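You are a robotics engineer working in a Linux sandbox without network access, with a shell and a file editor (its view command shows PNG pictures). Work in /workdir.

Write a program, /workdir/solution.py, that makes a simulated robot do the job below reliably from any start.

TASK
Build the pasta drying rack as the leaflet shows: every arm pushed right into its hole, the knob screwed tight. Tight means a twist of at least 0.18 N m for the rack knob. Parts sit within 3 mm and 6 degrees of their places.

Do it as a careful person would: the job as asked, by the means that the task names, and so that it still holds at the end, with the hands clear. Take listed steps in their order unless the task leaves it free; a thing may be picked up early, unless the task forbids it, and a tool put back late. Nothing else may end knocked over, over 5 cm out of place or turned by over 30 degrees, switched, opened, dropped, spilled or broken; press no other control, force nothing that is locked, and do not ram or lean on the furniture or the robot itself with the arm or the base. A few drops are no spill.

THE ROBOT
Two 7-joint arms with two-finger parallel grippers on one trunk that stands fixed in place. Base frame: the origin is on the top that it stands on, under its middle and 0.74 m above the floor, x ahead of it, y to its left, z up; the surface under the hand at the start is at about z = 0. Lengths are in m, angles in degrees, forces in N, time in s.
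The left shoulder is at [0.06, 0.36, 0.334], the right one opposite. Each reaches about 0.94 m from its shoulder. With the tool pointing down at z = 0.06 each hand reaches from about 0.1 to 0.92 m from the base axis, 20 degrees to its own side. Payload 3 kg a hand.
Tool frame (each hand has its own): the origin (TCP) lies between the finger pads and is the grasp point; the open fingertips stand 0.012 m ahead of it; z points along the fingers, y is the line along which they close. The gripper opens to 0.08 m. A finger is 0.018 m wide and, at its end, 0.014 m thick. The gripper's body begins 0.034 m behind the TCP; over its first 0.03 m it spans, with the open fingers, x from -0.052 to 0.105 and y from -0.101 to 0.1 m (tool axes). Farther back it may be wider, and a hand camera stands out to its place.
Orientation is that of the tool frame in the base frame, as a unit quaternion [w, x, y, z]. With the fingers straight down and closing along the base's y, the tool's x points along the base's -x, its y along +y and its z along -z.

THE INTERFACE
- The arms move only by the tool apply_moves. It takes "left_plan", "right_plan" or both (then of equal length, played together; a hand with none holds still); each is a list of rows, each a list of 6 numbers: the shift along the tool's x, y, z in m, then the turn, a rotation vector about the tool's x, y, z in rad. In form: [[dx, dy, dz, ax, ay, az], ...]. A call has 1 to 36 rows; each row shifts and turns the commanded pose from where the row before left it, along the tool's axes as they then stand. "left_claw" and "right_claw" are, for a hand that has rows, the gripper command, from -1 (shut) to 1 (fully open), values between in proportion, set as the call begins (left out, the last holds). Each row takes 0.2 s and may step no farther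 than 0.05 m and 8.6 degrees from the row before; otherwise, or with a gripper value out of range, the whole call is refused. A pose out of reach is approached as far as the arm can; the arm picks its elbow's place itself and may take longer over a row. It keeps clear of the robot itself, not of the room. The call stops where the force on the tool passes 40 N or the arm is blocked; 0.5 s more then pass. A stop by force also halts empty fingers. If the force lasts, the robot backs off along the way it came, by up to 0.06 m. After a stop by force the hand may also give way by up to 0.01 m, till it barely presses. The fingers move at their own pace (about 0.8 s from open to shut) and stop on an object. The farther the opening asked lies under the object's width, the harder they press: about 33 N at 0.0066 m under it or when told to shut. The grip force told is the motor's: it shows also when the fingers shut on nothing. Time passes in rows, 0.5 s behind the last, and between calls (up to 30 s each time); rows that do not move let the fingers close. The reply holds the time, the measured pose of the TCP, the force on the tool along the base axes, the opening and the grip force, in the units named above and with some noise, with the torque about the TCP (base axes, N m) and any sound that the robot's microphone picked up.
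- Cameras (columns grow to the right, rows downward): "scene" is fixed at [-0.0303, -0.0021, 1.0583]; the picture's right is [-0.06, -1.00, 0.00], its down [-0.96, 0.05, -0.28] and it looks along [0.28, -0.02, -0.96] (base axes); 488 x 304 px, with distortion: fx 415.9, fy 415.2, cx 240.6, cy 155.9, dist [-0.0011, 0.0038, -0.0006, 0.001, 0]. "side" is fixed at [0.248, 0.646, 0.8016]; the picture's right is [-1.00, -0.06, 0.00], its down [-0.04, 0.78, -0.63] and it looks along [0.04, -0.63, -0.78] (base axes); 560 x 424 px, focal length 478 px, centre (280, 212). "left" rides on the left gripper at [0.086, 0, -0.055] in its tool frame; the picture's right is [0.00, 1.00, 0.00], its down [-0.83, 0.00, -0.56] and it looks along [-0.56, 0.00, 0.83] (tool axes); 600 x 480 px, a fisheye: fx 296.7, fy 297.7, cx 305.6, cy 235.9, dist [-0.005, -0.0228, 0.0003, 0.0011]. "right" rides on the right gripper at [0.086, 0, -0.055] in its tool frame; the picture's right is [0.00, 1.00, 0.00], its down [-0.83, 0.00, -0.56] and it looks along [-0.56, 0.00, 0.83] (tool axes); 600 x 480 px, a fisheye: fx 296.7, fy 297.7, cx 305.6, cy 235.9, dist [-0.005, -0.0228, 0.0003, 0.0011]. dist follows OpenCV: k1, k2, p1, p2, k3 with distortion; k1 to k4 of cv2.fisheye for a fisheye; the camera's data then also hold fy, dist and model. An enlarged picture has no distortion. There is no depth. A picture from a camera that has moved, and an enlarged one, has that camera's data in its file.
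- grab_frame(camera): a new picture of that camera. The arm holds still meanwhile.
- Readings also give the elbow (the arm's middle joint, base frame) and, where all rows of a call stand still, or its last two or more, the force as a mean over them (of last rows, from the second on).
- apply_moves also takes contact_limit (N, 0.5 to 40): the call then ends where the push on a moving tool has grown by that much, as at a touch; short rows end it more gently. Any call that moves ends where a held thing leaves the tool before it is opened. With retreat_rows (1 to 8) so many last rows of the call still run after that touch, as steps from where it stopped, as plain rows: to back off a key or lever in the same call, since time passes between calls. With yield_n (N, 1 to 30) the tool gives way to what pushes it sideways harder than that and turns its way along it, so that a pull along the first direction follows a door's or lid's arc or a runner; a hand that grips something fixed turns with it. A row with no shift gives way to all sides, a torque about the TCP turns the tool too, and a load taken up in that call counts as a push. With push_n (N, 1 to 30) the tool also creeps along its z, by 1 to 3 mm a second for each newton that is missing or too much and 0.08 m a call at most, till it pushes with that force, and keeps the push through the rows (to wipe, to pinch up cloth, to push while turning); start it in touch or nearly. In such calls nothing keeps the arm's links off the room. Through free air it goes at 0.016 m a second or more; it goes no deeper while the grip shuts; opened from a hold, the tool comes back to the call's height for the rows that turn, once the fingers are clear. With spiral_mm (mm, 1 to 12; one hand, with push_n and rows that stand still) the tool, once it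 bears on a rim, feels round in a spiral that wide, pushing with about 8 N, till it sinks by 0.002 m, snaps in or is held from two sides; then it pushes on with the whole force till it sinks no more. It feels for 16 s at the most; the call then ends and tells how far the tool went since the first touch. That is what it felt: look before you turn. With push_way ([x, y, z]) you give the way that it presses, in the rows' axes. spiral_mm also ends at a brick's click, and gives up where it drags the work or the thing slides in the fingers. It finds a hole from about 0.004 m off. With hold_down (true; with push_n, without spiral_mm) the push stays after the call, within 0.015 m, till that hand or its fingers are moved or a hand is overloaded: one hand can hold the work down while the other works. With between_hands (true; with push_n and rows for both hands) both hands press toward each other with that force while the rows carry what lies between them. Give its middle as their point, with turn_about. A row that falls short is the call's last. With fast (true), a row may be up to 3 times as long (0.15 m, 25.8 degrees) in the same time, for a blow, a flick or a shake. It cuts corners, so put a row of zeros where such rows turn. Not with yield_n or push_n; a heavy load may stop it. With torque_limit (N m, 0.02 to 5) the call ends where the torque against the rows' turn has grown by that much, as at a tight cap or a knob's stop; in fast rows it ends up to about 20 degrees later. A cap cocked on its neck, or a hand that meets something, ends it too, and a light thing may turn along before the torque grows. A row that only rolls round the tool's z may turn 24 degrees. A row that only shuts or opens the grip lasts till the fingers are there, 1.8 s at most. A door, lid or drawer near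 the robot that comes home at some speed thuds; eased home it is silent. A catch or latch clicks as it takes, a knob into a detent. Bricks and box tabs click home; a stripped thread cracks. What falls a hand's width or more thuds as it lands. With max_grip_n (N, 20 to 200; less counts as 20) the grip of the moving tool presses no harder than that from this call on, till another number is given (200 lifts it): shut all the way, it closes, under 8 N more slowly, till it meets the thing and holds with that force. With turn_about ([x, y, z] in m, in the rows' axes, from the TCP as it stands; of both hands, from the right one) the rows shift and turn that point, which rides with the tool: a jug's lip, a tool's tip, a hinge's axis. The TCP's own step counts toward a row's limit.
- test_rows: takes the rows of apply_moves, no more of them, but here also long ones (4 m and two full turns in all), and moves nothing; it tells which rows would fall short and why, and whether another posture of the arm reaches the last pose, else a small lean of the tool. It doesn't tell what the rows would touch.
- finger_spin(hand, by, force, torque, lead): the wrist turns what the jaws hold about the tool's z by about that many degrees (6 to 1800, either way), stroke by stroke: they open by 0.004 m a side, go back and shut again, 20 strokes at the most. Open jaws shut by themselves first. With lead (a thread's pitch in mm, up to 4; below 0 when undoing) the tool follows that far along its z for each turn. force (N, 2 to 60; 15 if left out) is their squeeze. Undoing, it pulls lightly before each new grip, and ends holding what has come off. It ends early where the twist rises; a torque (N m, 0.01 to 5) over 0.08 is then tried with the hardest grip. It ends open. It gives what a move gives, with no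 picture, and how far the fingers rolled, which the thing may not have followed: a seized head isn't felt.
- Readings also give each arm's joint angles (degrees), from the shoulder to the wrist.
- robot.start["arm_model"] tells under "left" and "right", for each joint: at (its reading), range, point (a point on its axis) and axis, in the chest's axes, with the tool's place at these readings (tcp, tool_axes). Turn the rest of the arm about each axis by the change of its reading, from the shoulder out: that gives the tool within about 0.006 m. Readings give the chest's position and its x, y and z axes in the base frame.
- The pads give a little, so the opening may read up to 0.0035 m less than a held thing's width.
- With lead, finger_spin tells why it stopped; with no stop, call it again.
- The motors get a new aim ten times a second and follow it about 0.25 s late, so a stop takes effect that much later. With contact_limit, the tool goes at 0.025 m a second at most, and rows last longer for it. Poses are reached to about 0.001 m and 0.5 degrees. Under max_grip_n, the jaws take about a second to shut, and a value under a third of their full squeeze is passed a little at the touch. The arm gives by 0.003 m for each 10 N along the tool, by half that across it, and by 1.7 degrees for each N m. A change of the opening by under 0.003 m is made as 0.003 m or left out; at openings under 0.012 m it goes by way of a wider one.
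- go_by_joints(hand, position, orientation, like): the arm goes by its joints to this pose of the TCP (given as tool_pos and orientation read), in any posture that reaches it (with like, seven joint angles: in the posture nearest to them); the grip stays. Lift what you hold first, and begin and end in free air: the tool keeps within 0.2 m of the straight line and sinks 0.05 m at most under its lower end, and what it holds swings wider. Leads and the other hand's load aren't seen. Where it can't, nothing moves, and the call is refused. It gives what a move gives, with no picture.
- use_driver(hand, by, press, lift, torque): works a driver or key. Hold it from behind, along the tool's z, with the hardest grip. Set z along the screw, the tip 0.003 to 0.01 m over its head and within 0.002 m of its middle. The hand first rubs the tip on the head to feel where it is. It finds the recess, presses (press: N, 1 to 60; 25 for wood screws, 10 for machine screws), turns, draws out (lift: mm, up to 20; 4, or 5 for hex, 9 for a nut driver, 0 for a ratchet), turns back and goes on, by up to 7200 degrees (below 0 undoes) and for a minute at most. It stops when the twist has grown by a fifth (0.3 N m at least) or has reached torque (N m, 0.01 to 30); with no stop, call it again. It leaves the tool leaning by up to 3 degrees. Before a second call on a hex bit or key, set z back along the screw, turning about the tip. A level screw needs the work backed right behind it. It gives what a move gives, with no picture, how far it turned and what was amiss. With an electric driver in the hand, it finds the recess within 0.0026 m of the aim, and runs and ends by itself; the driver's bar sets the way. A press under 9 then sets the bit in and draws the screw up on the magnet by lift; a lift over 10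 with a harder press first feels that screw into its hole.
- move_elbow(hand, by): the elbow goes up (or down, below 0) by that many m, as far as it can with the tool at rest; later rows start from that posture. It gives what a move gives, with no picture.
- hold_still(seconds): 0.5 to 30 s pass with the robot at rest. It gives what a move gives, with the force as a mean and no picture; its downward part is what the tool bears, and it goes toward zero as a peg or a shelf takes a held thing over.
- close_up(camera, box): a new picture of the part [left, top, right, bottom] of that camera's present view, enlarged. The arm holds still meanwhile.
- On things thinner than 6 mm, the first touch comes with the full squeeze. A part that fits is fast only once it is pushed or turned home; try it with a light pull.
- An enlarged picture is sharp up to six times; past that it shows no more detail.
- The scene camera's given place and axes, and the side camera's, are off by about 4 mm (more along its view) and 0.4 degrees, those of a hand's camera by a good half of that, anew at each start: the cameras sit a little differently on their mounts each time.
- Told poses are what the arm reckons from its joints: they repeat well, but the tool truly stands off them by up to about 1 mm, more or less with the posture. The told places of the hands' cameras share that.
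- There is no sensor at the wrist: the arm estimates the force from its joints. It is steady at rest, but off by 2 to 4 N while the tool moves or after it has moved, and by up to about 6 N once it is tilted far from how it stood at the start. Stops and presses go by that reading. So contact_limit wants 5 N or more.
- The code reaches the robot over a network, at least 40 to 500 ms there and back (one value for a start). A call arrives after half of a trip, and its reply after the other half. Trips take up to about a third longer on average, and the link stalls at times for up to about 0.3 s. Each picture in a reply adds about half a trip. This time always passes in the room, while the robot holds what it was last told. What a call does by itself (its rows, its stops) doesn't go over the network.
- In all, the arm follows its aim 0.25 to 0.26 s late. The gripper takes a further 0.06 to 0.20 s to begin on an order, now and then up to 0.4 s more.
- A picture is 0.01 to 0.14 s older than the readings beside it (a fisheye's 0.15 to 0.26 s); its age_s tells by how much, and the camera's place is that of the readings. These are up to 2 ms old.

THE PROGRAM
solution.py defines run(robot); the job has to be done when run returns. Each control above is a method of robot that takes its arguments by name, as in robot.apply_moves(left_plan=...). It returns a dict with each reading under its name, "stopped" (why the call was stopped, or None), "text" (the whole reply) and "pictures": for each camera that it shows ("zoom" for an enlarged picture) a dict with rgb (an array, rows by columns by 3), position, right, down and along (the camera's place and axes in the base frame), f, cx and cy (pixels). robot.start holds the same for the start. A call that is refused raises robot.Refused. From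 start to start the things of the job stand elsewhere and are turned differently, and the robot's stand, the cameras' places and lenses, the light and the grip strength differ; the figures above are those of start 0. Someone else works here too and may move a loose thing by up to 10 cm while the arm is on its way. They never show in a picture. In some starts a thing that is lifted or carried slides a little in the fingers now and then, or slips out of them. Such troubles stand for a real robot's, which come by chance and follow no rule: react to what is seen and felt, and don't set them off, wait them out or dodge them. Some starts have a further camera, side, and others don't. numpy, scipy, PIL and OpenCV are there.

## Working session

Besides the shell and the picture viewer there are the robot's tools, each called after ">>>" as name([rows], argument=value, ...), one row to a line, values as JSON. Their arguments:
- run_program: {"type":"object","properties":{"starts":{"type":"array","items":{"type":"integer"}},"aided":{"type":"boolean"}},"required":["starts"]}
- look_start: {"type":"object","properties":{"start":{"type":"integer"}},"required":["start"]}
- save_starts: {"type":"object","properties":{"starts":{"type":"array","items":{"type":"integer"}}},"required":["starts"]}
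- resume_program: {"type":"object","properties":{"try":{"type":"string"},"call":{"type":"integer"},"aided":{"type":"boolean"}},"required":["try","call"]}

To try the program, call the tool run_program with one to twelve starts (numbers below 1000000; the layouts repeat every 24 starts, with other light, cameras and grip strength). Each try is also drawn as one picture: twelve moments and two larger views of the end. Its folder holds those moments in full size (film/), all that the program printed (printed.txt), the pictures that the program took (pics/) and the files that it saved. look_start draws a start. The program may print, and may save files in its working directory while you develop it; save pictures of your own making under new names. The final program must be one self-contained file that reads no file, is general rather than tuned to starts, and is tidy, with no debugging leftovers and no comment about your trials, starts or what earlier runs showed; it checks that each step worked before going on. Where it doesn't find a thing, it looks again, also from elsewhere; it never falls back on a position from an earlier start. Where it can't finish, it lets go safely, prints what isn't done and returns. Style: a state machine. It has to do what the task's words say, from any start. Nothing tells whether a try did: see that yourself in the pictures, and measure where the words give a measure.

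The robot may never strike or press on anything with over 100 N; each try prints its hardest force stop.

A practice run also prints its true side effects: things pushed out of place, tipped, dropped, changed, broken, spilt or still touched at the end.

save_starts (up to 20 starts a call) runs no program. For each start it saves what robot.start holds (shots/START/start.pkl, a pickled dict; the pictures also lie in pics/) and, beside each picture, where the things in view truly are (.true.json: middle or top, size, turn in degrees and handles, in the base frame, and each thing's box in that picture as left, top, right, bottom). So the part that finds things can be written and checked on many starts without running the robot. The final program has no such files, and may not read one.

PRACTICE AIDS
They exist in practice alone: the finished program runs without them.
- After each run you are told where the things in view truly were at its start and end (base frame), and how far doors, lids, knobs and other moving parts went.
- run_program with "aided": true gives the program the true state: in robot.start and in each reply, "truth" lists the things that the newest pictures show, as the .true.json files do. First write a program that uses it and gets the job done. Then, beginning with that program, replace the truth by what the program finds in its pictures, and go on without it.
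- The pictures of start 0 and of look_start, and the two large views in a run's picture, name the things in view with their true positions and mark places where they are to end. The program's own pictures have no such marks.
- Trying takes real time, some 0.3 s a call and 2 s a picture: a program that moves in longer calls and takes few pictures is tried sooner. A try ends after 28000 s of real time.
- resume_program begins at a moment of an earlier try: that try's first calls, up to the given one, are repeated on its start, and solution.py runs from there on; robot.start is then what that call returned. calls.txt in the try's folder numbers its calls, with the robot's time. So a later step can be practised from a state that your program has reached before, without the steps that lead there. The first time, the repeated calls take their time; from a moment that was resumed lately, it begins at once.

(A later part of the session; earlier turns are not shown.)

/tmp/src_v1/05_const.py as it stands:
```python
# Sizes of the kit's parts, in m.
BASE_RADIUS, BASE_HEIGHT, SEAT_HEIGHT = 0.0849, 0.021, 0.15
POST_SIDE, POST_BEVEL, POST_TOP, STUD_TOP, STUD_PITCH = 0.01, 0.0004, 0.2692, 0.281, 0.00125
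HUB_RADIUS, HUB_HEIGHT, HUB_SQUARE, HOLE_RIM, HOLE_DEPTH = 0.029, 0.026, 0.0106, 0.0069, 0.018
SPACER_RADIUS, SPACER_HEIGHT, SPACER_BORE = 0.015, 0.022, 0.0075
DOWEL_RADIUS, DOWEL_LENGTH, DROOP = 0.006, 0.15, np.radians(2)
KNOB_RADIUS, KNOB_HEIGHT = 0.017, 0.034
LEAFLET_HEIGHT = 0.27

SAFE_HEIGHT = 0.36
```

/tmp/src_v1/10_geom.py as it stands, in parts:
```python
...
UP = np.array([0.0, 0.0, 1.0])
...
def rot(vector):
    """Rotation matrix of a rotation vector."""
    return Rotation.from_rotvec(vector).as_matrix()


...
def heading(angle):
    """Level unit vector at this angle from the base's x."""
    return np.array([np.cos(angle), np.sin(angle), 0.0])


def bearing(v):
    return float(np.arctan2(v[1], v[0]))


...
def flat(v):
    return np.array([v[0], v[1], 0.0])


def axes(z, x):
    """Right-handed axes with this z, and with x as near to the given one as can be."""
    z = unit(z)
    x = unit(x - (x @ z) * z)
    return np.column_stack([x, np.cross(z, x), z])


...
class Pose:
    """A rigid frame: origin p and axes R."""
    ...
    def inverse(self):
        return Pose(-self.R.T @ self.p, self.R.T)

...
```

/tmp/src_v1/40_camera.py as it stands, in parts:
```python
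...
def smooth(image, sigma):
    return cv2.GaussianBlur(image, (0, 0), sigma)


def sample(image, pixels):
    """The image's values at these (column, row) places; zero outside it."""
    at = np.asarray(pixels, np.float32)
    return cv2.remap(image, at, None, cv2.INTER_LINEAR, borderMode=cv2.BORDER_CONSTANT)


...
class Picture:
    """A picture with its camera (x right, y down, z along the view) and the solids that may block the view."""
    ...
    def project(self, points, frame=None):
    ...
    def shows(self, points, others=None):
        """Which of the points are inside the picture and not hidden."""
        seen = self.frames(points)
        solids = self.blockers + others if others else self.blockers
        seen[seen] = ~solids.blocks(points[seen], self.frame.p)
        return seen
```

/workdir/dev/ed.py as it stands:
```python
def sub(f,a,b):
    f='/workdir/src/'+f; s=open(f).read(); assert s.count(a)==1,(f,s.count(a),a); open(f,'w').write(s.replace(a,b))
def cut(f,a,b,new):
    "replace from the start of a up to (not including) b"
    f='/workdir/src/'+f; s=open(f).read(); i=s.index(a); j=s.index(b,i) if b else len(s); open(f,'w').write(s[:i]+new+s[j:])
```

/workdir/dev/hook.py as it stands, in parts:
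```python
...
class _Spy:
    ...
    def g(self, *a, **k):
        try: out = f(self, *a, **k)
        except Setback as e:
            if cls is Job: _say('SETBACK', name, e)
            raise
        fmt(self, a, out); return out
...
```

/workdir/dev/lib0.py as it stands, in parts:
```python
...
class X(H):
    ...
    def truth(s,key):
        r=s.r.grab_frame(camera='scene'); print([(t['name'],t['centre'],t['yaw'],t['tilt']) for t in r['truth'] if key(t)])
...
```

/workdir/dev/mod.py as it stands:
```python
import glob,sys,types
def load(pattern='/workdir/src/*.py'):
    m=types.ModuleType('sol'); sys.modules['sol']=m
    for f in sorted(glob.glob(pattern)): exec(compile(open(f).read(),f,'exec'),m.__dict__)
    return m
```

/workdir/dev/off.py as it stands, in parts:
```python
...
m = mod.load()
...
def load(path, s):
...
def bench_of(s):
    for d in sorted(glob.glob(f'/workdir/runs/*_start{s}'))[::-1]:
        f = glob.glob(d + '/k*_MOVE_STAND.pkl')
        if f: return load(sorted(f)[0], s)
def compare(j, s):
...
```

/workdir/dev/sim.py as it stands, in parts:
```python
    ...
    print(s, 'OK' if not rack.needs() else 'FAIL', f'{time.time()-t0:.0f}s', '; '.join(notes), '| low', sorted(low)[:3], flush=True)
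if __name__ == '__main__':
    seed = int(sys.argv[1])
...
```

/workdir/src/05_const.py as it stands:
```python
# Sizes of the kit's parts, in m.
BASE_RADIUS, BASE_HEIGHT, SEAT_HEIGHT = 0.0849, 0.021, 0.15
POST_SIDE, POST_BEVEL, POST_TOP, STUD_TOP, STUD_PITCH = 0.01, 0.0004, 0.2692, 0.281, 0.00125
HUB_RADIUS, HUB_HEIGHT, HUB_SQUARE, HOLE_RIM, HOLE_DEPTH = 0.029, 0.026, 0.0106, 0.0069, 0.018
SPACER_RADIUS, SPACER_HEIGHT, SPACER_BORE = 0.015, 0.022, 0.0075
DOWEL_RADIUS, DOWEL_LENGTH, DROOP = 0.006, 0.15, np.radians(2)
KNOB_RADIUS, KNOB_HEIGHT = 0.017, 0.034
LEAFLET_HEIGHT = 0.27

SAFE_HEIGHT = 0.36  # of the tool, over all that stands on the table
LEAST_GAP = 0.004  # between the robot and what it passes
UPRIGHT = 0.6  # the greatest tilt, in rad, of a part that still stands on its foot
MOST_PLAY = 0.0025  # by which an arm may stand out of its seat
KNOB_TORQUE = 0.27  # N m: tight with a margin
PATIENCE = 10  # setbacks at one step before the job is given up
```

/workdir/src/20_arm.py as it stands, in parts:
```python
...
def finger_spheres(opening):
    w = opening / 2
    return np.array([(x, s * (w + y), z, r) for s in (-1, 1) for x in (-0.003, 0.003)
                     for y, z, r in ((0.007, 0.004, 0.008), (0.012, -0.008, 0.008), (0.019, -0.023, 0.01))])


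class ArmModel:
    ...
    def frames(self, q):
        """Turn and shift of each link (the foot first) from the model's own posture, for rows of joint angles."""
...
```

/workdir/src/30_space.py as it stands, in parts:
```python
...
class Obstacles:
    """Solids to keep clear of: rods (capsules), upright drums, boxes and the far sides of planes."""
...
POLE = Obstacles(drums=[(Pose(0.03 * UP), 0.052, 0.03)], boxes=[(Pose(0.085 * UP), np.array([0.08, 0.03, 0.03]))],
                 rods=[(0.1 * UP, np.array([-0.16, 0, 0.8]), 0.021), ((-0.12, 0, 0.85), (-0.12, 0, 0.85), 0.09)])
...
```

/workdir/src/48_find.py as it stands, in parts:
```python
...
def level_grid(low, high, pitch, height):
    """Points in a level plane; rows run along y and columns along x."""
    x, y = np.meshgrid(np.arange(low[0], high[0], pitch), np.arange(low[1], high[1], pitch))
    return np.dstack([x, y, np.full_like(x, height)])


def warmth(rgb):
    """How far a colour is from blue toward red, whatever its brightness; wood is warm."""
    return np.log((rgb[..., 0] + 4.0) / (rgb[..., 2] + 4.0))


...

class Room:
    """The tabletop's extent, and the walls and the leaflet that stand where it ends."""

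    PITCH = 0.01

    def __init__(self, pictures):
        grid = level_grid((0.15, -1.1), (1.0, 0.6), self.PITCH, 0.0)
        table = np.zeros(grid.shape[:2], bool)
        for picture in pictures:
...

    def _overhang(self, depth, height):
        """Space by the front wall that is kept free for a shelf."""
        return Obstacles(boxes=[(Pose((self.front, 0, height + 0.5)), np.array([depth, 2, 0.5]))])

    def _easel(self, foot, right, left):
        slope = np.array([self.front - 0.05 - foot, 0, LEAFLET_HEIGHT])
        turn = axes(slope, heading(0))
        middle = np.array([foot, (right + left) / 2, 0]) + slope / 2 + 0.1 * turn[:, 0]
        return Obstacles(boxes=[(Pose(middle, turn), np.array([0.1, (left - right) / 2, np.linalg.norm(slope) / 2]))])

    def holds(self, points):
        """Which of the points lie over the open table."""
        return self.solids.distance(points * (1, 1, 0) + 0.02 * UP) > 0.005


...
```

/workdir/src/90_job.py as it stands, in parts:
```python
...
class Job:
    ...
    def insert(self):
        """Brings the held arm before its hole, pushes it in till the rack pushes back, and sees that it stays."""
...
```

```bash
cd /workdir && for s in $(seq 0 22); do d=$(ls -d runs/03[79]_start$s 2>/dev/null | tail -1); echo -n "$s: "; grep SURVEY $d/log.txt | sed 's/np.float64//g' | cut -c25-130; done; cat > /tmp/cmp.py <<'P'
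from off import *
for s in range(23):
    j = bench_of(s); print(s, len(j.bench.parts), compare(j, s))
P
./py /tmp/cmp.py; cat /tmp/ov2.py
```

```text
0: > FIND_STAND 0.695 -0.695 0.600 ((0.4700000000000003), (-0.26999999999999935), (0.10000000000000096))
1: > FIND_STAND 0.745 -0.645 0.600 ((0.5000000000000003), (-0.15999999999999923), (0.24000000000000107))
2: > FIND_STAND 0.745 -0.785 0.600 ((0.5100000000000003), (-0.3199999999999994), (0.12000000000000098))
3: > FIND_STAND 0.745 -0.865 0.600 ((0.5100000000000003), (-0.019999999999999112), (0.27000000000000113))
4: > FIND_STAND 0.755 -0.785 0.600 ((0.5100000000000003), (-0.2999999999999994), (-0.13999999999999926))
5: > FIND_STAND 0.745 -0.675 0.600 ((0.5200000000000004), (-0.17999999999999924), (0.20000000000000104))
6: > FIND_STAND 0.745 -0.785 0.600 ((0.5200000000000004), (-0.3299999999999994), (0.02000000000000089))
7: > FIND_STAND 0.745 -0.785 0.600 ((0.5200000000000004), (-0.3199999999999994), (0.07000000000000094))
8: > FIND_STAND 0.695 -0.785 0.600 ((0.4400000000000003), (-0.27999999999999936), (8.708311849403572e-16))
9: > FIND_STAND 0.755 -0.685 0.600 ((0.5200000000000004), (-0.18999999999999925), (0.150000000000001))
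10: > FIND_STAND 0.745 -0.685 0.600 ((0.5200000000000004), (-0.039999999999999133), (0.150000000000001))
11: > FIND_STAND 0.745 -0.735 0.570 ((0.5200000000000004), (-0.25999999999999934), (-0.019999999999999147))
12: > FIND_STAND 0.755 -0.685 0.600 ((0.5300000000000004), (-0.2299999999999993), (0.160000000000001))
13: > FIND_STAND 0.745 -0.785 0.600 ((0.5100000000000003), (-0.3099999999999994), (0.06000000000000093))
14: > FIND_STAND 0.745 -0.885 0.600 ((0.5100000000000003), (-0.4099999999999995), (-0.0899999999999992))
15: > FIND_STAND 0.745 -0.785 0.600 ((0.5000000000000003), (-0.3299999999999994), (0.11000000000000097))
16: > FIND_STAND 0.755 -0.785 0.600 ((0.5000000000000003), (-0.3299999999999994), (0.030000000000000897))
17: > FIND_STAND 0.745 -0.755 0.600 ((0.5300000000000004), (-0.039999999999999133), (0.24000000000000107))
18: > FIND_STAND 0.745 -0.635 0.600 ((0.5200000000000004), (-0.1099999999999992), (0.18000000000000102))
19: > FIND_STAND 0.745 -0.685 0.600 ((0.5200000000000004), (-0.21999999999999928), (0.13000000000000098))
20: > FIND_STAND 0.745 -0.785 0.600 ((0.5200000000000004), (-0.3099999999999994), (0.10000000000000096))
21: > FIND_STAND 0.745 -0.785 0.600 ((0.5200000000000004), (-0.2999999999999994), (0.150000000000001))
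22: > FIND_STAND 0.755 -0.685 0.600 ((0.5000000000000003), (-0.17999999999999924), (0.13000000000000098))
0 18 ['arm [0.34  0.141 0.024] vs rack arm d[  0.5 -39.2   0.2] tilt 0/0 q1.28', 'red hub [0.196 0.24  0.018] vs red rack hub d[-2.   0.3 -2.8] tilt 8/0 q1.45', 'knob [ 0.195 -0.414  0.024] vs rack arm d[-140.7  -22.3   -0.2] tilt 1/0 q1.20', 'arm [ 0.336 -0.433  0.022] vs rack arm d[ -0.2 -41.2  -1.8] tilt 0/0 q1.25']
1 18 ['arm [0.391 0.19  0.023] vs rack arm d[  0.5 -40.3  -1.4] tilt 0/0 q1.31', 'spacer [ 0.395 -0.111  0.018] vs rack spacer d[-0.9 -0.7  6.8] tilt 1/0 q1.33', 'spacer [ 0.315 -0.126  0.013] vs rack spacer d[ 1.1  2.9 -3.3] tilt 0/21 q1.22', 'red hub [0.212 0.355 0.017] vs red rack hub d[-0.7  1.3 -4.1] tilt 8/0 q1.29', 'knob [ 0.25  -0.355  0.023] vs rack arm d[-139.8  -20.3   -1.3] tilt 1/0 q1.28', 'arm [ 0.39  -0.374  0.021] vs rack arm d[  0.4 -39.1  -2.5] tilt 0/0 q1.20']
2 18 ['arm [0.389 0.039 0.024] vs rack arm d[ -0.9 -41.1  -0.2] tilt 0/0 q1.35', 'arm [ 0.389 -0.523  0.024] vs rack arm d[  2.9 -42.2  -0.1] tilt 0/0 q1.15', 'knob [ 0.248 -0.515  0.022] vs rack spacer d[-17.9 -58.2   3.5] tilt 1/0 q1.29']
3 18 ['spacer [ 0.427 -0.072  0.017] vs rack spacer d[-1.5  4.2  2.2] tilt 1/18 q1.26', 'arm [ 0.387 -0.126  0.02 ] vs rack arm d[-3.1 -1.  -4.1] tilt 0/0 q1.33', 'arm [0.388 0.24  0.023] vs rack arm d[ -2.1 -40.   -1.2] tilt 0/0 q1.37', 'knob [ 0.249 -0.306  0.024] vs rack arm d[-1.407e+02 -2.070e+01  1.000e-01] tilt 0/0 q1.13', 'arm [ 0.39  -0.325  0.022] vs rack arm d[ -0.5 -40.5  -1.8] tilt 0/0 q1.13']
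4 18 ['arm [0.392 0.041 0.021] vs rack arm d[  1.9 -38.9  -2.8] tilt 0/0 q1.33', 'arm [0.391 0.123 0.02 ] vs rack arm d[ 1.3  2.6 -4.3] tilt 0/0 q1.34', 'arm [ 0.392 -0.525  0.024] vs rack arm d[  2.4 -40.1   0. ] tilt 0/0 q1.38', 'knob [ 0.216 -0.535  0.019] vs rack arm d[-173.7  -50.    -4.7] tilt 5/0 q1.16', 'red hub [0.109 0.111 0.018] vs red rack hub d[3.2 3.2 5.2] tilt 13/0 q1.35', 'white hub [0.086 0.215 0.023] vs white rack hub d[ 2.   2.6 10.4] tilt 7/0 q0.96']
5 18 ['arm [ 0.366 -0.221  0.02 ] vs rack arm d[-1.5  1.8 -4.3] tilt 0/0 q1.27', 'arm [ 0.379 -0.423  0.023] vs rack arm d[  1.1 -40.4  -0.8] tilt 0/0 q1.20', 'knob [ 0.238 -0.411  0.022] vs rack spacer d[-23.7 -61.2   3.2] tilt 1/0 q1.30', 'white hub [0.247 0.332 0.018] vs white rack hub d[-0.8  1.6 -3. ] tilt 9/0 q0.97', 'arm [0.39  0.139 0.022] vs rack arm d[ -0.  -40.8  -1.8] tilt 0/0 q1.31']
6 18 ['arm [0.389 0.038 0.023] vs rack arm d[ -0.2 -39.8  -1.1] tilt 0/0 q1.32', 'spacer [ 0.213 -0.305  0.013] vs rack spacer d[-1.6  2.6 -3.4] tilt 9/23 q1.21', 'knob [ 0.281 -0.536  0.021] vs rack arm d[-113.4  -36.5   -2.8] tilt 1/0 q1.16', 'arm [ 0.398 -0.541  0.021] vs rack arm d[  4.2 -41.7  -2.7] tilt 0/0 q0.98']
7 18 ['arm [0.394 0.041 0.024] vs rack arm d[ -1.9 -39.    0.3] tilt 0/0 q1.31', 'knob [ 0.225 -0.506  0.025] vs rack arm d[-139.8  -16.1    0.5] tilt 1/0 q1.14', 'arm [ 0.365 -0.529  0.021] vs rack arm d[ -0.2 -39.3  -2.6] tilt 0/0 q1.05']
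8 18 ['arm [0.34  0.041 0.022] vs rack arm d[ -0.1 -38.6  -1.5] tilt 0/0 q1.27', 'knob [ 0.203 -0.539  0.025] vs rack spacer d[  13.6 -105.1    5.8] tilt 0/0 q1.09', 'arm [ 0.339 -0.529  0.022] vs rack arm d[  2.4 -39.4  -1.6] tilt 0/0 q0.87']
9 18 ['arm [0.391 0.14  0.024] vs rack arm d[  0.9 -39.9   0.2] tilt 0/0 q1.36', 'spacer [ 0.291 -0.167  0.015] vs rack spacer d[ 1.  -0.1  4. ] tilt 0/0 q1.37', 'knob [ 0.224 -0.441  0.023] vs rack spacer d[  -1.6 -126.6    4.1] tilt 3/0 q1.02', 'arm [ 0.391 -0.431  0.022] vs rack arm d[  1.1 -41.6  -1.5] tilt 0/0 q0.97']
10 18 ['arm [0.401 0.143 0.024] vs rack arm d[  0.  -40.5  -0.4] tilt 0/0 q1.31', 'knob [ 0.249 -0.41   0.022] vs rack spacer d[ -1.8 -79.7   3.3] tilt 0/0 q1.16', 'arm [ 0.39  -0.43   0.022] vs rack arm d[ -2.4 -40.7  -2.1] tilt 0/0 q1.06', 'arm [ 0.389 -0.227  0.019] vs rack arm d[-1.5  1.8 -4.8] tilt 0/0 q1.22']
11 18 ['arm [0.389 0.091 0.025] vs rack arm d[ -1.1 -39.1   0.6] tilt 0/0 q1.33', 'spacer [ 0.412 -0.213  0.018] vs rack spacer d[-1.5  1.   6.8] tilt 1/0 q1.34', 'spacer [ 0.215 -0.301  0.017] vs rack spacer d[-1.2 -1.9 -2.3] tilt 14/0 q1.29', 'knob [ 0.251 -0.454  0.022] vs rack arm d[-139.4  -19.2   -2.3] tilt 0/0 q1.06', 'arm [ 0.391 -0.473  0.022] vs rack arm d[  0.9 -38.4  -1.6] tilt 0/0 q1.15']
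12 18 ['arm [0.39  0.14  0.024] vs rack arm d[  0.1 -39.7  -0. ] tilt 0/0 q1.38', 'arm [ 0.408 -0.239  0.02 ] vs rack arm d[ 1.4 -1.3 -4.2] tilt 0/0 q1.31', 'knob [ 0.257 -0.41   0.022] vs rack spacer d[ 16.7 -69.4   3. ] tilt 1/0 q1.28', 'arm [ 0.395 -0.438  0.023] vs rack arm d[ -2.7 -39.6  -1.5] tilt 0/0 q1.22', 'white hub [0.248 0.333 0.017] vs white rack hub d[-0.4  3.  -4.4] tilt 10/0 q1.05']
13 18 ['arm [0.39  0.037 0.022] vs rack arm d[  0.4 -42.5  -1.6] tilt 0/0 q1.31', 'knob [ 0.248 -0.512  0.024] vs rack arm d[-140.3  -20.6    0.3] tilt 1/0 q1.19', 'arm [ 0.388 -0.533  0.023] vs rack arm d[ -0.2 -41.7  -0.8] tilt 0/0 q1.41']
14 18 ['knob [ 0.237 -0.629  0.022] vs rack spacer d[   9.8 -112.7    2.9] tilt 2/0 q1.19', 'arm [ 0.392 -0.628  0.022] vs rack arm d[ -1.3 -41.1  -2.2] tilt 0/0 q1.13', 'arm [ 0.391 -0.06   0.023] vs rack arm d[  0.6 -40.2  -0.9] tilt 0/0 q1.35']
15 18 ['arm [0.391 0.039 0.023] vs rack arm d[  0.6 -40.7  -1. ] tilt 0/0 q1.31', 'knob [ 0.24  -0.539  0.022] vs rack arm d[-130.3  -40.6   -1.6] tilt 1/0 q1.08', 'arm [ 0.368 -0.54   0.022] vs rack arm d[ -1.5 -42.2  -1.8] tilt 0/0 q1.08']
16 18 ['arm [0.389 0.04  0.021] vs rack arm d[ -1.  -39.9  -2.8] tilt 0/0 q1.29', 'knob [ 0.221 -0.514  0.022] vs rack spacer d[-22.3 -98.4   3.4] tilt 2/0 q1.15', 'arm [ 0.386 -0.517  0.023] vs rack arm d[  2.2 -38.6  -0.5] tilt 0/0 q1.34']
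17 18 ['spacer [ 0.238 -0.065  0.017] vs rack spacer d[-2.6  0.   5.5] tilt 1/0 q1.34', 'white hub [0.246 0.431 0.018] vs white rack hub d[-2.2  1.2 -2.9] tilt 8/0 q1.09', 'arm [0.389 0.239 0.021] vs rack arm d[ -1.3 -41.   -2.5] tilt 0/0 q1.26', 'arm [ 0.39  -0.327  0.022] vs rack arm d[ -0.4 -42.1  -2.2] tilt 0/0 q0.95', 'knob [ 0.268 -0.328  0.023] vs rack arm d[-122.5  -42.9   -1. ] tilt 1/0 q1.02']
18 18 ['arm [0.389 0.19  0.023] vs rack arm d[ -0.7 -40.4  -0.7] tilt 0/0 q1.39', 'knob [ 0.245 -0.377  0.023] vs rack spacer d[   4.2 -115.1    4.4] tilt 2/0 q1.16', 'arm [ 0.366 -0.373  0.022] vs rack arm d[ -4.8 -38.6  -2. ] tilt 0/0 q1.14']
19 18 ['white hub [0.247 0.333 0.017] vs white rack hub d[-1.   3.2 -3.8] tilt 10/0 q1.05', 'arm [0.39  0.14  0.023] vs rack arm d[  0.1 -39.9  -0.8] tilt 0/0 q1.35', 'knob [ 0.23  -0.428  0.023] vs rack arm d[-171.1  -35.1   -1.3] tilt 0/0 q1.05', 'arm [ 0.403 -0.433  0.02 ] vs rack arm d[  1.5 -40.5  -3.9] tilt 0/0 q0.93']
20 18 ['spacer [ 0.245 -0.266  0.016] vs rack spacer d[ 0.7 -1.2  4.7] tilt 1/0 q1.32', 'arm [0.39  0.04  0.024] vs rack arm d[ -0.3 -40.3  -0. ] tilt 0/0 q1.32', 'knob [ 0.267 -0.532  0.021] vs rack arm d[-122.9  -47.4   -2.8] tilt 1/0 q1.13', 'arm [ 0.39  -0.365  0.02 ] vs rack arm d[-0.4  0.  -4.1] tilt 0/0 q1.34', 'arm [ 0.388 -0.526  0.024] vs rack arm d[ -1.5 -41.1  -0.2] tilt 0/0 q1.33']
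21 18 ['spacer [ 0.446 -0.261  0.016] vs rack spacer d[-3.2  0.2  5.4] tilt 2/0 q1.31', 'spacer [ 0.278 -0.262  0.015] vs rack spacer d[-1.  -0.5  4.4] tilt 1/0 q1.35', 'white hub [0.244 0.232 0.017] vs white rack hub d[-4.   1.7 -4.3] tilt 10/0 q1.02', 'arm [0.388 0.039 0.023] vs rack arm d[ -2.2 -40.7  -1.1] tilt 0/0 q1.37', 'knob [ 0.214 -0.515  0.023] vs rack arm d[-176.   -29.8   -0.8] tilt 1/0 q1.20', 'arm [ 0.39  -0.525  0.021] vs rack arm d[  0.2 -40.   -2.7] tilt 0/0 q1.35']
22 18 ['arm [0.388 0.138 0.021] vs rack arm d[ -1.9 -42.   -2.9] tilt 0/0 q1.31', 'spacer [ 0.388 -0.161  0.017] vs rack spacer d[-1.4  0.   6.1] tilt 1/0 q1.31', 'green hub [0.227 0.146 0.019] vs green rack hub d[-2.2 -0.9 -2.1] tilt 8/0 q1.36', 'knob [ 0.264 -0.421  0.022] vs rack spacer d[  32.5 -128.3    2.6] tilt 0/0 q1.16', 'arm [ 0.405 -0.432  0.022] vs rack arm d[  1.9 -40.5  -1.9] tilt 0/0 q1.10']
from off import *
import pickle
st=pickle.load(open('shots/12/start.pkl','rb')); b=m.Body(types.SimpleNamespace(start=st))
def draw(p, c, r, col, im):
    for ci, ri in zip(c, r):
        d=m.unit(ci-p.frame.p); A=m.axes(d,np.array([1.,0.1,0]))
        pts=ci+m.ring(ri,0,30)[0]@A.T
        if (m.unit(pts-p.frame.p)@p.frame.z).min()>0.3: cv2.polylines(im,[((p.project(pts))*16).astype(np.int32)],True,col,1,cv2.LINE_AA,4)
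ims=[];poles=[]
for i,(cam,rgb,P,R,f,c0,S) in enumerate(pickle.load(open('runs/038_start12/wrist.pkl','rb'))):
    p=m.Picture(dict(rgb=rgb,position=P,along=R[:,2],right=R[:,0],f=f[0],cx=c0[0]+.5,cy=c0[1]+.5)); im=(255*(rgb/255.)**0.6).astype(np.uint8)
    if i%5==4:
        for a,e,r in m.POLE.rods[:1]: pts=np.linspace(a,e,15); draw(p,pts,[r]*15,(255,0,0),im)
        for pose,half in m.POLE.boxes:
            cs=np.array([[x,y,z] for x in (-1,1) for y in (-1,1) for z in (-1,1)]); px=p.project(pose(cs*half))
            for u in range(8):
                for v in range(u):
                    if np.abs(cs[u]-cs[v]).sum()==2: cv2.line(im,tuple(px[u].astype(int).tolist()),tuple(px[v].astype(int).tolist()),(0,255,0),1)
        for z in (0,0.06): cv2.polylines(im,[p.project(m.ring(0.052,z,40)[0]).astype(np.int32)],True,(0,200,255),1)
        poles.append(cv2.resize(im,(700,700))); continue
    o=m.other_hand(cam); arm=b.arms[o]; tool=m.Pose(S[o][1],S[o][2]); H=arm.hand
    c=tool(H[:,:3]); r=H[:,3]
    if i%5 in (0,2): draw(p,c[-4:],r[-4:],(255,0,0),im); draw(p,c[-6:-4],r[-6:-4],(0,255,0),im)
    for k in range(4): cv2.putText(im,['--','-+','+-','++'][k],tuple(p.project(c[-4+k]).astype(int).tolist()),0,0.7,(255,255,0),2)
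    ims.append(cv2.resize(im,(380,380)))
cv2.imwrite('dev/v.png',np.vstack([np.hstack(ims[:4]),np.hstack(ims[4:])])[...,::-1]); cv2.imwrite('dev/v2.png',np.hstack(poles)[...,::-1])
```

```bash
cd /workdir && cat > /tmp/lv.py <<'P'
import cv2, numpy as np, glob, sys
ims=[]
for s in map(int, sys.argv[1:]):
    d=sorted(glob.glob(f'runs/03[79]_start{s}'))[-1]
    fs=sorted(glob.glob(d+'/pics/00[4-7]_left.png')+glob.glob(d+'/pics/00[4-7]_right.png'))
    row=[cv2.resize(cv2.imread(f),(500,400)) for f in fs[:2]]+[cv2.resize(cv2.imread(d+'/pics/000_scene.png'),(640,400))]
    ims.append(np.hstack(row)); print(fs)
cv2.imwrite('dev/v.png',np.vstack(ims))
P
./py /tmp/lv.py 3 4 10
```

```text
['runs/037_start3/pics/006_left.png', 'runs/037_start3/pics/007_right.png']
['runs/037_start4/pics/006_left.png', 'runs/037_start4/pics/007_right.png']
['runs/037_start10/pics/006_left.png', 'runs/037_start10/pics/007_right.png']
```

View /workdir/dev/v.png

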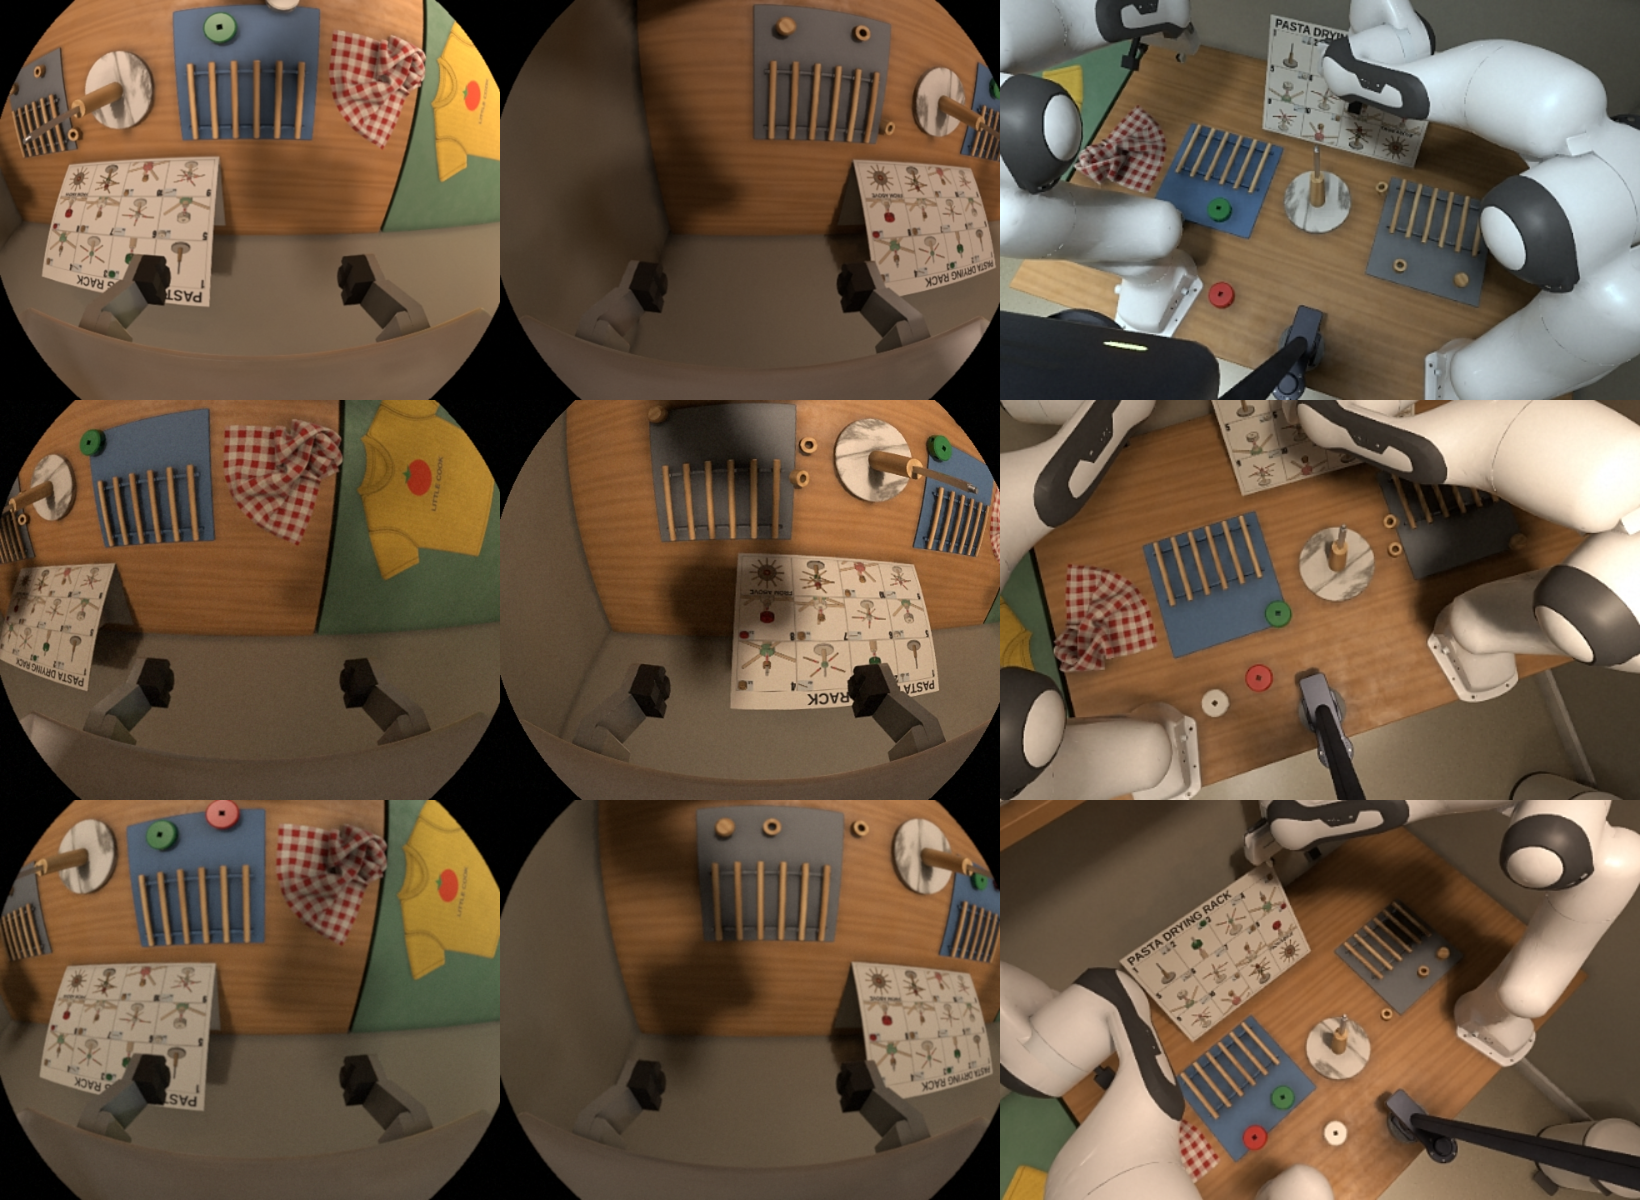

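```bash
cd /workdir && cat > /tmp/lf.py <<'P'
from off import *
import sys
def pics(s):
    d=sorted(glob.glob(f'runs/03[79]_start{s}'))[-1]; out=[]
    for f in sorted(glob.glob(d+'/pics/00[4-7]_left.png')+glob.glob(d+'/pics/00[4-7]_right.png'))[:2]:
        j=json.load(open(f[:-3]+'json')); j['rgb']=cv2.imread(f)[...,::-1].copy(); out.append(m.Picture(j))
    return out
def border(P, e):
    # P: n x 6 (x,y,yaw,width,length,lean)
    t=np.linspace(-.45,.45,10)
    u=np.concatenate([t,t,0*t-.5,0*t+.5]); v=np.concatenate([0*t,0*t+1,t+.5,t+.5]); du=np.repeat([0,0,-1,1],10); dv=np.repeat([-1,1,0,0],10)
    x,y,a,w,l,n=P.T[:,:,None]
    U=u*w+e*du; V=v*l+e*dv; X=V*np.cos(n); Z=V*np.sin(n)
    return np.stack([x+X*np.cos(a)-U*np.sin(a),y+X*np.sin(a)+U*np.cos(a),Z],-1)
def score(ps,P,e):
    tot=0
    for p in ps:
        if not hasattr(p,'pale'): p.pale=np.log(m.smooth(p.rgb.min(2).astype(np.float32),1)+4)
        a,b=border(P,-e),border(P,e)
        tot=tot+(np.clip(m.sample(p.pale,p.project(a))-m.sample(p.pale,p.project(b)),-.4,.4)*p.frames(b)*p.frames(a)).mean(1)
    return tot/2
if __name__=='__main__':
  rng=np.random.default_rng(0)
  for s in range(23):
    ps=pics(s)
    P=np.array([[x,y,a,0.42,0.33,1.05] for x in np.arange(.38,.62,.012) for y in np.arange(-.45,.35,.012) for a in (-.1,0,.1)])
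    for e,sp in ((.02,1),(.015,1),(.01,.6),(.007,.4),(.005,.3),(.004,.15),(.003,.1),(.003,.05)):
        sc=score(ps,P,e); B=P[np.argsort(-sc)[:100]]; P=np.vstack([B,np.repeat(B,30,0)+sp*rng.normal(size=(3000,6))*[.01,.01,.03,.02,.02,.05]])
    b=B[0]; print(s,b[:2].round(3),np.degrees(b[2]).round(1),b[3:5].round(3),np.degrees(b[5]).round(1),sc.max().round(2))
P
./py /tmp/lf.py
```

```text
0 [ 0.474 -0.123] 1.2 [0.423 0.308] 61.3 0.32
1 [0.502 0.023] -2.2 [0.425 0.304] 60.2 0.35
2 [ 0.515 -0.09 ] -5.7 [0.424 0.308] 62.6 0.33
3 [0.514 0.071] -0.1 [0.426 0.301] 59.9 0.36
4 [ 0.515 -0.18 ] -1.7 [0.427 0.309] 61.4 0.3
5 [ 0.529 -0.031] -0.7 [0.421 0.302] 60.1 0.33
6 [ 0.521 -0.164] 1.8 [0.424 0.307] 60.7 0.33
7 [ 0.524 -0.147] -3.1 [0.419 0.305] 61.0 0.32
8 [ 0.441 -0.092] -0.3 [0.423 0.304] 61.0 0.34
9 [ 0.52  -0.031] -4.4 [0.422 0.307] 61.8 0.31
10 [0.526 0.066] -1.5 [0.425 0.307] 60.8 0.3
11 [ 0.526 -0.168] 2.7 [0.422 0.306] 60.5 0.33
12 [ 0.529 -0.066] 0.5 [0.425 0.308] 61.6 0.33
13 [ 0.516 -0.166] -0.1 [0.422 0.303] 60.1 0.33
14 [ 0.519 -0.181] -0.6 [0.362 0.305] 58.5 0.28
15 [ 0.509 -0.104] -4.0 [0.425 0.305] 60.7 0.34
16 [ 0.509 -0.169] 1.9 [0.426 0.309] 61.2 0.33
17 [0.529 0.182] 0.7 [0.424 0.304] 60.5 0.32
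18 [0.52  0.104] -0.3 [0.419 0.307] 62.0 0.33
19 [ 0.524 -0.094] -2.0 [0.42  0.304] 60.7 0.34
20 [ 0.52  -0.122] -1.9 [0.422 0.305] 60.2 0.34
21 [ 0.52  -0.072] -4.0 [0.424 0.307] 60.9 0.33
22 [0.506 0.041] -1.5 [0.42  0.307] 62.6 0.33
```

```bash
cd /workdir && cat > /tmp/wl.py <<'P'
import sys; sys.path.insert(0,'/tmp')
from lf import *
ims=[]
for s in range(23):
    ps=pics(s); T=truth.load(s); ya=max(t['centre'][1] for t in T if t['name']=='rack arm')
    grid=m.level_grid((0.2,-1.1),(1.0,0.6),0.005,0.0); x,y=grid[0,:,0],grid[:,0,1]
    fy=0;fx=0;nx=0;ny=0
    for p in ps:
        seen=p.frames(grid)
        rgb=m.sample(m.smooth(p.rgb.astype(np.float32),1),p.project(grid)); tone=m.warmth(rgb)
        sx=np.clip(tone[:,:-4]-tone[:,4:],-.15,.15)*(seen[:,:-4]&seen[:,4:]); fx=fx+sx[(y>-.5)&(y<.4)].mean(0)/2
        if p is ps[1]:
            sy=np.clip(tone[4:]-tone[:-4],-.15,.15)*(seen[4:]&seen[:-4]); fy=sy[:,(x<0.68)].mean(1)
            ims.append(cv2.resize((255*(rgb/255)**.6*seen[...,None]).astype(np.uint8)[:160].transpose(1,0,2)[::-1,::-1],None,fx=1.6,fy=1.6))
    def top(f,c):
        f=m.smooth(f[None].astype(np.float32),1)[0]; k=np.argmax(f); g=f.copy(); g[max(0,k-8):k+8]=0; k2=np.argmax(g); return f'{c[k+2]:.3f} ({f[k]:.3f}) next {c[k2+2]:.3f} ({g[k2]:.3f})'
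    print(s,'front',top(fx,x),' right',top(fy*(y[2:-2]<-.45),y),'expect',round(ya-1.025,3))
ims.append(ims[0]*0)
cv2.imwrite('dev/v.png',np.vstack([np.hstack(ims[i:i+6]) for i in range(0,24,6)])[...,::-1])
P
./py /tmp/wl.py
```

```text
0 front 0.475 (0.075) next 0.695 (0.053)  right -0.685 (0.149) next -0.450 (0.024) expect -0.685
1 front 0.500 (0.056) next 0.735 (0.046)  right -0.640 (0.149) next -0.800 (0.005) expect -0.635
2 front 0.745 (0.056) next 0.510 (0.038)  right -0.785 (0.147) next -0.540 (0.064) expect -0.785
3 front 0.515 (0.068) next 0.740 (0.054)  right -0.585 (0.148) next -0.835 (0.015) expect -0.585
4 front 0.515 (0.064) next 0.745 (0.062)  right -0.780 (0.146) next -0.540 (0.062) expect -0.785
5 front 0.530 (0.074) next 0.735 (0.049)  right -0.675 (0.149) next -0.635 (0.021) expect -0.685
6 front 0.735 (0.066) next 0.520 (0.063)  right -0.780 (0.146) next -0.560 (0.082) expect -0.787
7 front 0.745 (0.064) next 0.525 (0.062)  right -0.775 (0.147) next -0.545 (0.055) expect -0.785
8 front 0.445 (0.061) next 0.695 (0.050)  right -0.775 (0.147) next -0.545 (0.066) expect -0.785
9 front 0.520 (0.056) next 0.745 (0.049)  right -0.685 (0.149) next -0.645 (0.030) expect -0.685
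10 front 0.525 (0.065) next 0.740 (0.053)  right -0.680 (0.149) next -0.640 (0.026) expect -0.681
11 front 0.740 (0.066) next 0.530 (0.064)  right -0.730 (0.149) next -0.485 (0.051) expect -0.735
12 front 0.530 (0.071) next 0.740 (0.057)  right -0.685 (0.149) next -0.645 (0.029) expect -0.685
13 front 0.515 (0.066) next 0.745 (0.061)  right -0.780 (0.147) next -0.545 (0.056) expect -0.785
14 front 0.520 (0.066) next 0.745 (0.065)  right -0.880 (0.128) next -0.530 (0.090) expect -0.885
15 front 0.745 (0.054) next 0.505 (0.047)  right -0.780 (0.146) next -0.555 (0.054) expect -0.785
16 front 0.510 (0.063) next 0.750 (0.057)  right -0.785 (0.146) next -0.535 (0.055) expect -0.785
17 front 0.745 (0.072) next 0.530 (0.068)  right -0.580 (0.147) next -0.810 (0.016) expect -0.585
18 front 0.520 (0.068) next 0.735 (0.060)  right -0.630 (0.148) next -0.890 (0.009) expect -0.635
19 front 0.525 (0.070) next 0.740 (0.055)  right -0.685 (0.149) next -0.450 (0.035) expect -0.685
20 front 0.520 (0.060) next 0.745 (0.057)  right -0.780 (0.147) next -0.545 (0.056) expect -0.785
21 front 0.745 (0.054) next 0.520 (0.053)  right -0.780 (0.146) next -0.540 (0.056) expect -0.785
22 front 0.510 (0.060) next 0.745 (0.052)  right -0.685 (0.149) next -0.640 (0.024) expect -0.685
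```

```bash
cd /workdir && ./py - <<'P'
from ed import *
cut('48_find.py','class Room:','    def _overhang','''def find_leaflet(pictures):
    """The pose of the leaflet's middle, its z up the slope, where a pale sheet of its size best stands out."""
    slope, rng = axes(np.cos(LEAFLET_LEAN) * heading(0) + np.sin(LEAFLET_LEAN) * UP, heading(0)), np.random.default_rng(0)
    sides = np.repeat([(0, 1, 0), (0, -1, 0), (0, 0, 1), (0, 0, -1)], 10, 0)
    border = (sides + np.tile(np.linspace(-0.9, 0.9, 10), 4)[:, None] * sides[:, [0, 2, 1]]) * LEAFLET_SIZE / 2
    middle = slope[:, 2] * LEAFLET_SIZE[2] / 2
    pale = [np.log(smooth(picture.rgb.min(2).astype(np.float32), 1) + 4) for picture in pictures]
    feet = level_grid((0.35, -0.5), (0.7, 0.5), 0.012, 0.0).reshape(-1, 3)  # x, y and turn
    for margin in (0.02, 0.015, 0.01, 0.007, 0.005):
        turns, contrast = rot(feet[:, 2:] * UP).transpose(0, 2, 1), 0
        inner, outer = ((middle + (border + e * sides) @ slope.T) @ turns + feet[:, None] * (1, 1, 0) for e in (-margin, margin))
        for picture, image in zip(pictures, pale):
            step = sample(image, picture.project(inner)) - sample(image, picture.project(outer))
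            contrast += (np.clip(step, -0.4, 0.4) * picture.frames(outer)).mean(1)
        likeliest = feet[np.argsort(-contrast)[:100]]
        feet = np.repeat(likeliest, 20, 0) + margin * rng.normal(size=(2000, 3)) * (0.5, 0.5, 2)
    return Pose(flat(likeliest[0]), rot(likeliest[0, 2] * UP)) * Pose(middle, slope)


def table_edge(pictures, outward, distances, sideways, hiding):
    """How far in this direction the warm tabletop ends."""
    grid = distances[:, None, None] * outward + sideways[:, None] * np.cross(UP, outward)
    steps, count = 0, 10
    for picture in pictures:
        seen = picture.shows(grid.reshape(-1, 3), hiding).reshape(grid.shape[:2])
        tone = warmth(sample(smooth(picture.rgb.astype(np.float32), 1), picture.project(grid)))
        steps += (np.clip(tone[:-4] - tone[4:], -0.15, 0.15) * (seen[:-4] & seen[4:])).sum(1)
        count += (seen[:-4] & seen[4:]).sum(1)
    return float(distances[2 + np.argmax(np.convolve(steps / count, (1, 2, 3, 2, 1), "same"))])


class Room:
    """The tabletop's extent, and the walls and the leaflet that stand where it ends."""

    def __init__(self, pictures):
        self.leaflet = find_leaflet(pictures)
        easel = Obstacles(boxes=[(self.leaflet * Pose((0.1, 0, 0)), LEAFLET_SIZE / 2 + (0.102, 0.005, 0.003))])
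        outward, across = np.arange(0.4, 1.1, 0.005), np.arange(-0.5, 0.5, 0.01)
        self.front = table_edge(pictures, heading(0), outward[30:], across, easel)
        along = np.arange(0.2, self.front, 0.01)
        self.left = table_edge(pictures[:1], heading(np.pi / 2), outward, -along, easel)
        self.right = -table_edge(pictures[1:], heading(-np.pi / 2), outward, along, easel)
        self.solids = Obstacles(planes=[(UP, 0.0), (-heading(0), -self.front), (heading(np.pi / 2), self.right)])
        self.solids += self._overhang(0.25, 0.72) + self._overhang(0.12, 0.58) + easel + POLE

''')
cut('48_find.py','    def _easel','    def holds','')
sub('05_const.py','LEAFLET_HEIGHT = 0.27','LEAFLET_SIZE, LEAFLET_LEAN = np.array([0, 0.423, 0.306]), np.radians(61)')
P
cat > /tmp/rm.py <<'P'
import sys; sys.path.insert(0,'/tmp')
from lf import *
import time
for s in range(23):
    ps=pics(s); T=truth.load(s); ya=max(t['centre'][1] for t in T if t['name']=='rack arm')
    j=bench_of(s); 
    for p,h in zip(ps,m.HANDS):
        tool=p.told*j.body.mount[h].inverse(); f=m.finger_spheres(0.08)
        p.blockers=m.Obstacles(rods=[(c,c,r) for c,r in zip(tool(f[:,:3]),f[:,3])],boxes=[(tool*m.Pose((0,0,-0.07)),np.array([0.0235,0.102,0.0335]))])
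    t=time.time(); r=m.Room(ps); foot=r.leaflet((0,0,-.153))
    print(s, f'front {r.front:.3f} right {r.right:.3f} ({ya-1.025:.3f}) left {r.left:.3f} w {r.left-r.right:.3f}', foot.round(3), np.degrees(m.bearing(r.leaflet.z)).round(1), r.leaflet.x.round(2), f'{time.time()-t:.1f}s')
P
./py /tmp/rm.py
```

```text
0 front 0.695 right -0.685 (-0.685) left 0.620 w 1.305 [ 0.474 -0.122  0.   ] 0.6 [ 0.87  0.01 -0.48] 0.5s
1 front 0.735 right -0.640 (-0.635) left 0.670 w 1.310 [0.503 0.026 0.   ] -3.0 [ 0.87 -0.05 -0.48] 0.7s
2 front 0.745 right -0.785 (-0.785) left 0.520 w 1.305 [ 0.515 -0.089  0.   ] -5.7 [ 0.87 -0.09 -0.48] 0.7s
3 front 0.735 right -0.585 (-0.585) left 0.725 w 1.310 [0.514 0.072 0.   ] -0.1 [ 0.87 -0.   -0.48] 0.7s
4 front 0.745 right -0.780 (-0.785) left 0.525 w 1.305 [ 0.516 -0.181  0.   ] -1.5 [ 0.87 -0.02 -0.48] 0.7s
5 front 0.740 right -0.675 (-0.685) left 0.620 w 1.295 [ 0.528 -0.033  0.   ] -1.2 [ 0.87 -0.02 -0.48] 0.4s
6 front 0.740 right -0.785 (-0.787) left 0.520 w 1.305 [ 0.521 -0.163  0.   ] 1.1 [ 0.87  0.02 -0.48] 0.4s
7 front 0.740 right -0.780 (-0.785) left 0.525 w 1.305 [ 0.523 -0.148  0.   ] -3.6 [ 0.87 -0.05 -0.48] 0.4s
8 front 0.695 right -0.780 (-0.785) left 0.525 w 1.305 [ 0.442 -0.094  0.   ] -0.3 [ 0.87 -0.   -0.48] 0.4s
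9 front 0.740 right -0.685 (-0.685) left 0.620 w 1.305 [ 0.521 -0.03   0.   ] -4.2 [ 0.87 -0.06 -0.48] 0.4s
10 front 0.740 right -0.680 (-0.681) left 0.625 w 1.305 [0.525 0.068 0.   ] -2.0 [ 0.87 -0.03 -0.48] 0.4s
11 front 0.745 right -0.730 (-0.735) left 0.570 w 1.300 [ 0.528 -0.165  0.   ] 2.2 [ 0.87  0.03 -0.48] 0.4s
12 front 0.745 right -0.685 (-0.685) left 0.625 w 1.310 [ 0.529 -0.064  0.   ] -0.0 [ 0.87 -0.   -0.48] 0.4s
13 front 0.740 right -0.780 (-0.785) left 0.530 w 1.310 [ 0.516 -0.167  0.   ] -0.3 [ 0.87 -0.01 -0.48] 0.4s
14 front 0.740 right -0.885 (-0.885) left 0.425 w 1.310 [ 0.52  -0.215  0.   ] -1.2 [ 0.87 -0.02 -0.48] 0.4s
15 front 0.740 right -0.785 (-0.785) left 0.520 w 1.305 [ 0.509 -0.103  0.   ] -4.3 [ 0.87 -0.07 -0.48] 0.4s
16 front 0.750 right -0.785 (-0.785) left 0.525 w 1.310 [ 0.51  -0.168  0.   ] 1.5 [ 0.87  0.02 -0.48] 0.5s
17 front 0.740 right -0.580 (-0.585) left 0.725 w 1.305 [0.53  0.179 0.   ] 1.5 [ 0.87  0.02 -0.48] 0.8s
18 front 0.740 right -0.630 (-0.635) left 0.670 w 1.300 [0.52  0.106 0.   ] -0.5 [ 0.87 -0.01 -0.48] 0.4s
19 front 0.740 right -0.685 (-0.685) left 0.625 w 1.310 [ 0.525 -0.093  0.   ] -2.2 [ 0.87 -0.03 -0.48] 0.4s
20 front 0.745 right -0.780 (-0.785) left 0.520 w 1.300 [ 0.52 -0.12  0.  ] -2.5 [ 0.87 -0.04 -0.48] 0.4s
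21 front 0.740 right -0.780 (-0.785) left 0.525 w 1.305 [ 0.521 -0.073  0.   ] -4.1 [ 0.87 -0.06 -0.48] 0.4s
22 front 0.745 right -0.685 (-0.685) left 0.625 w 1.310 [0.506 0.041 0.   ] -1.3 [ 0.87 -0.02 -0.48] 0.4s
```

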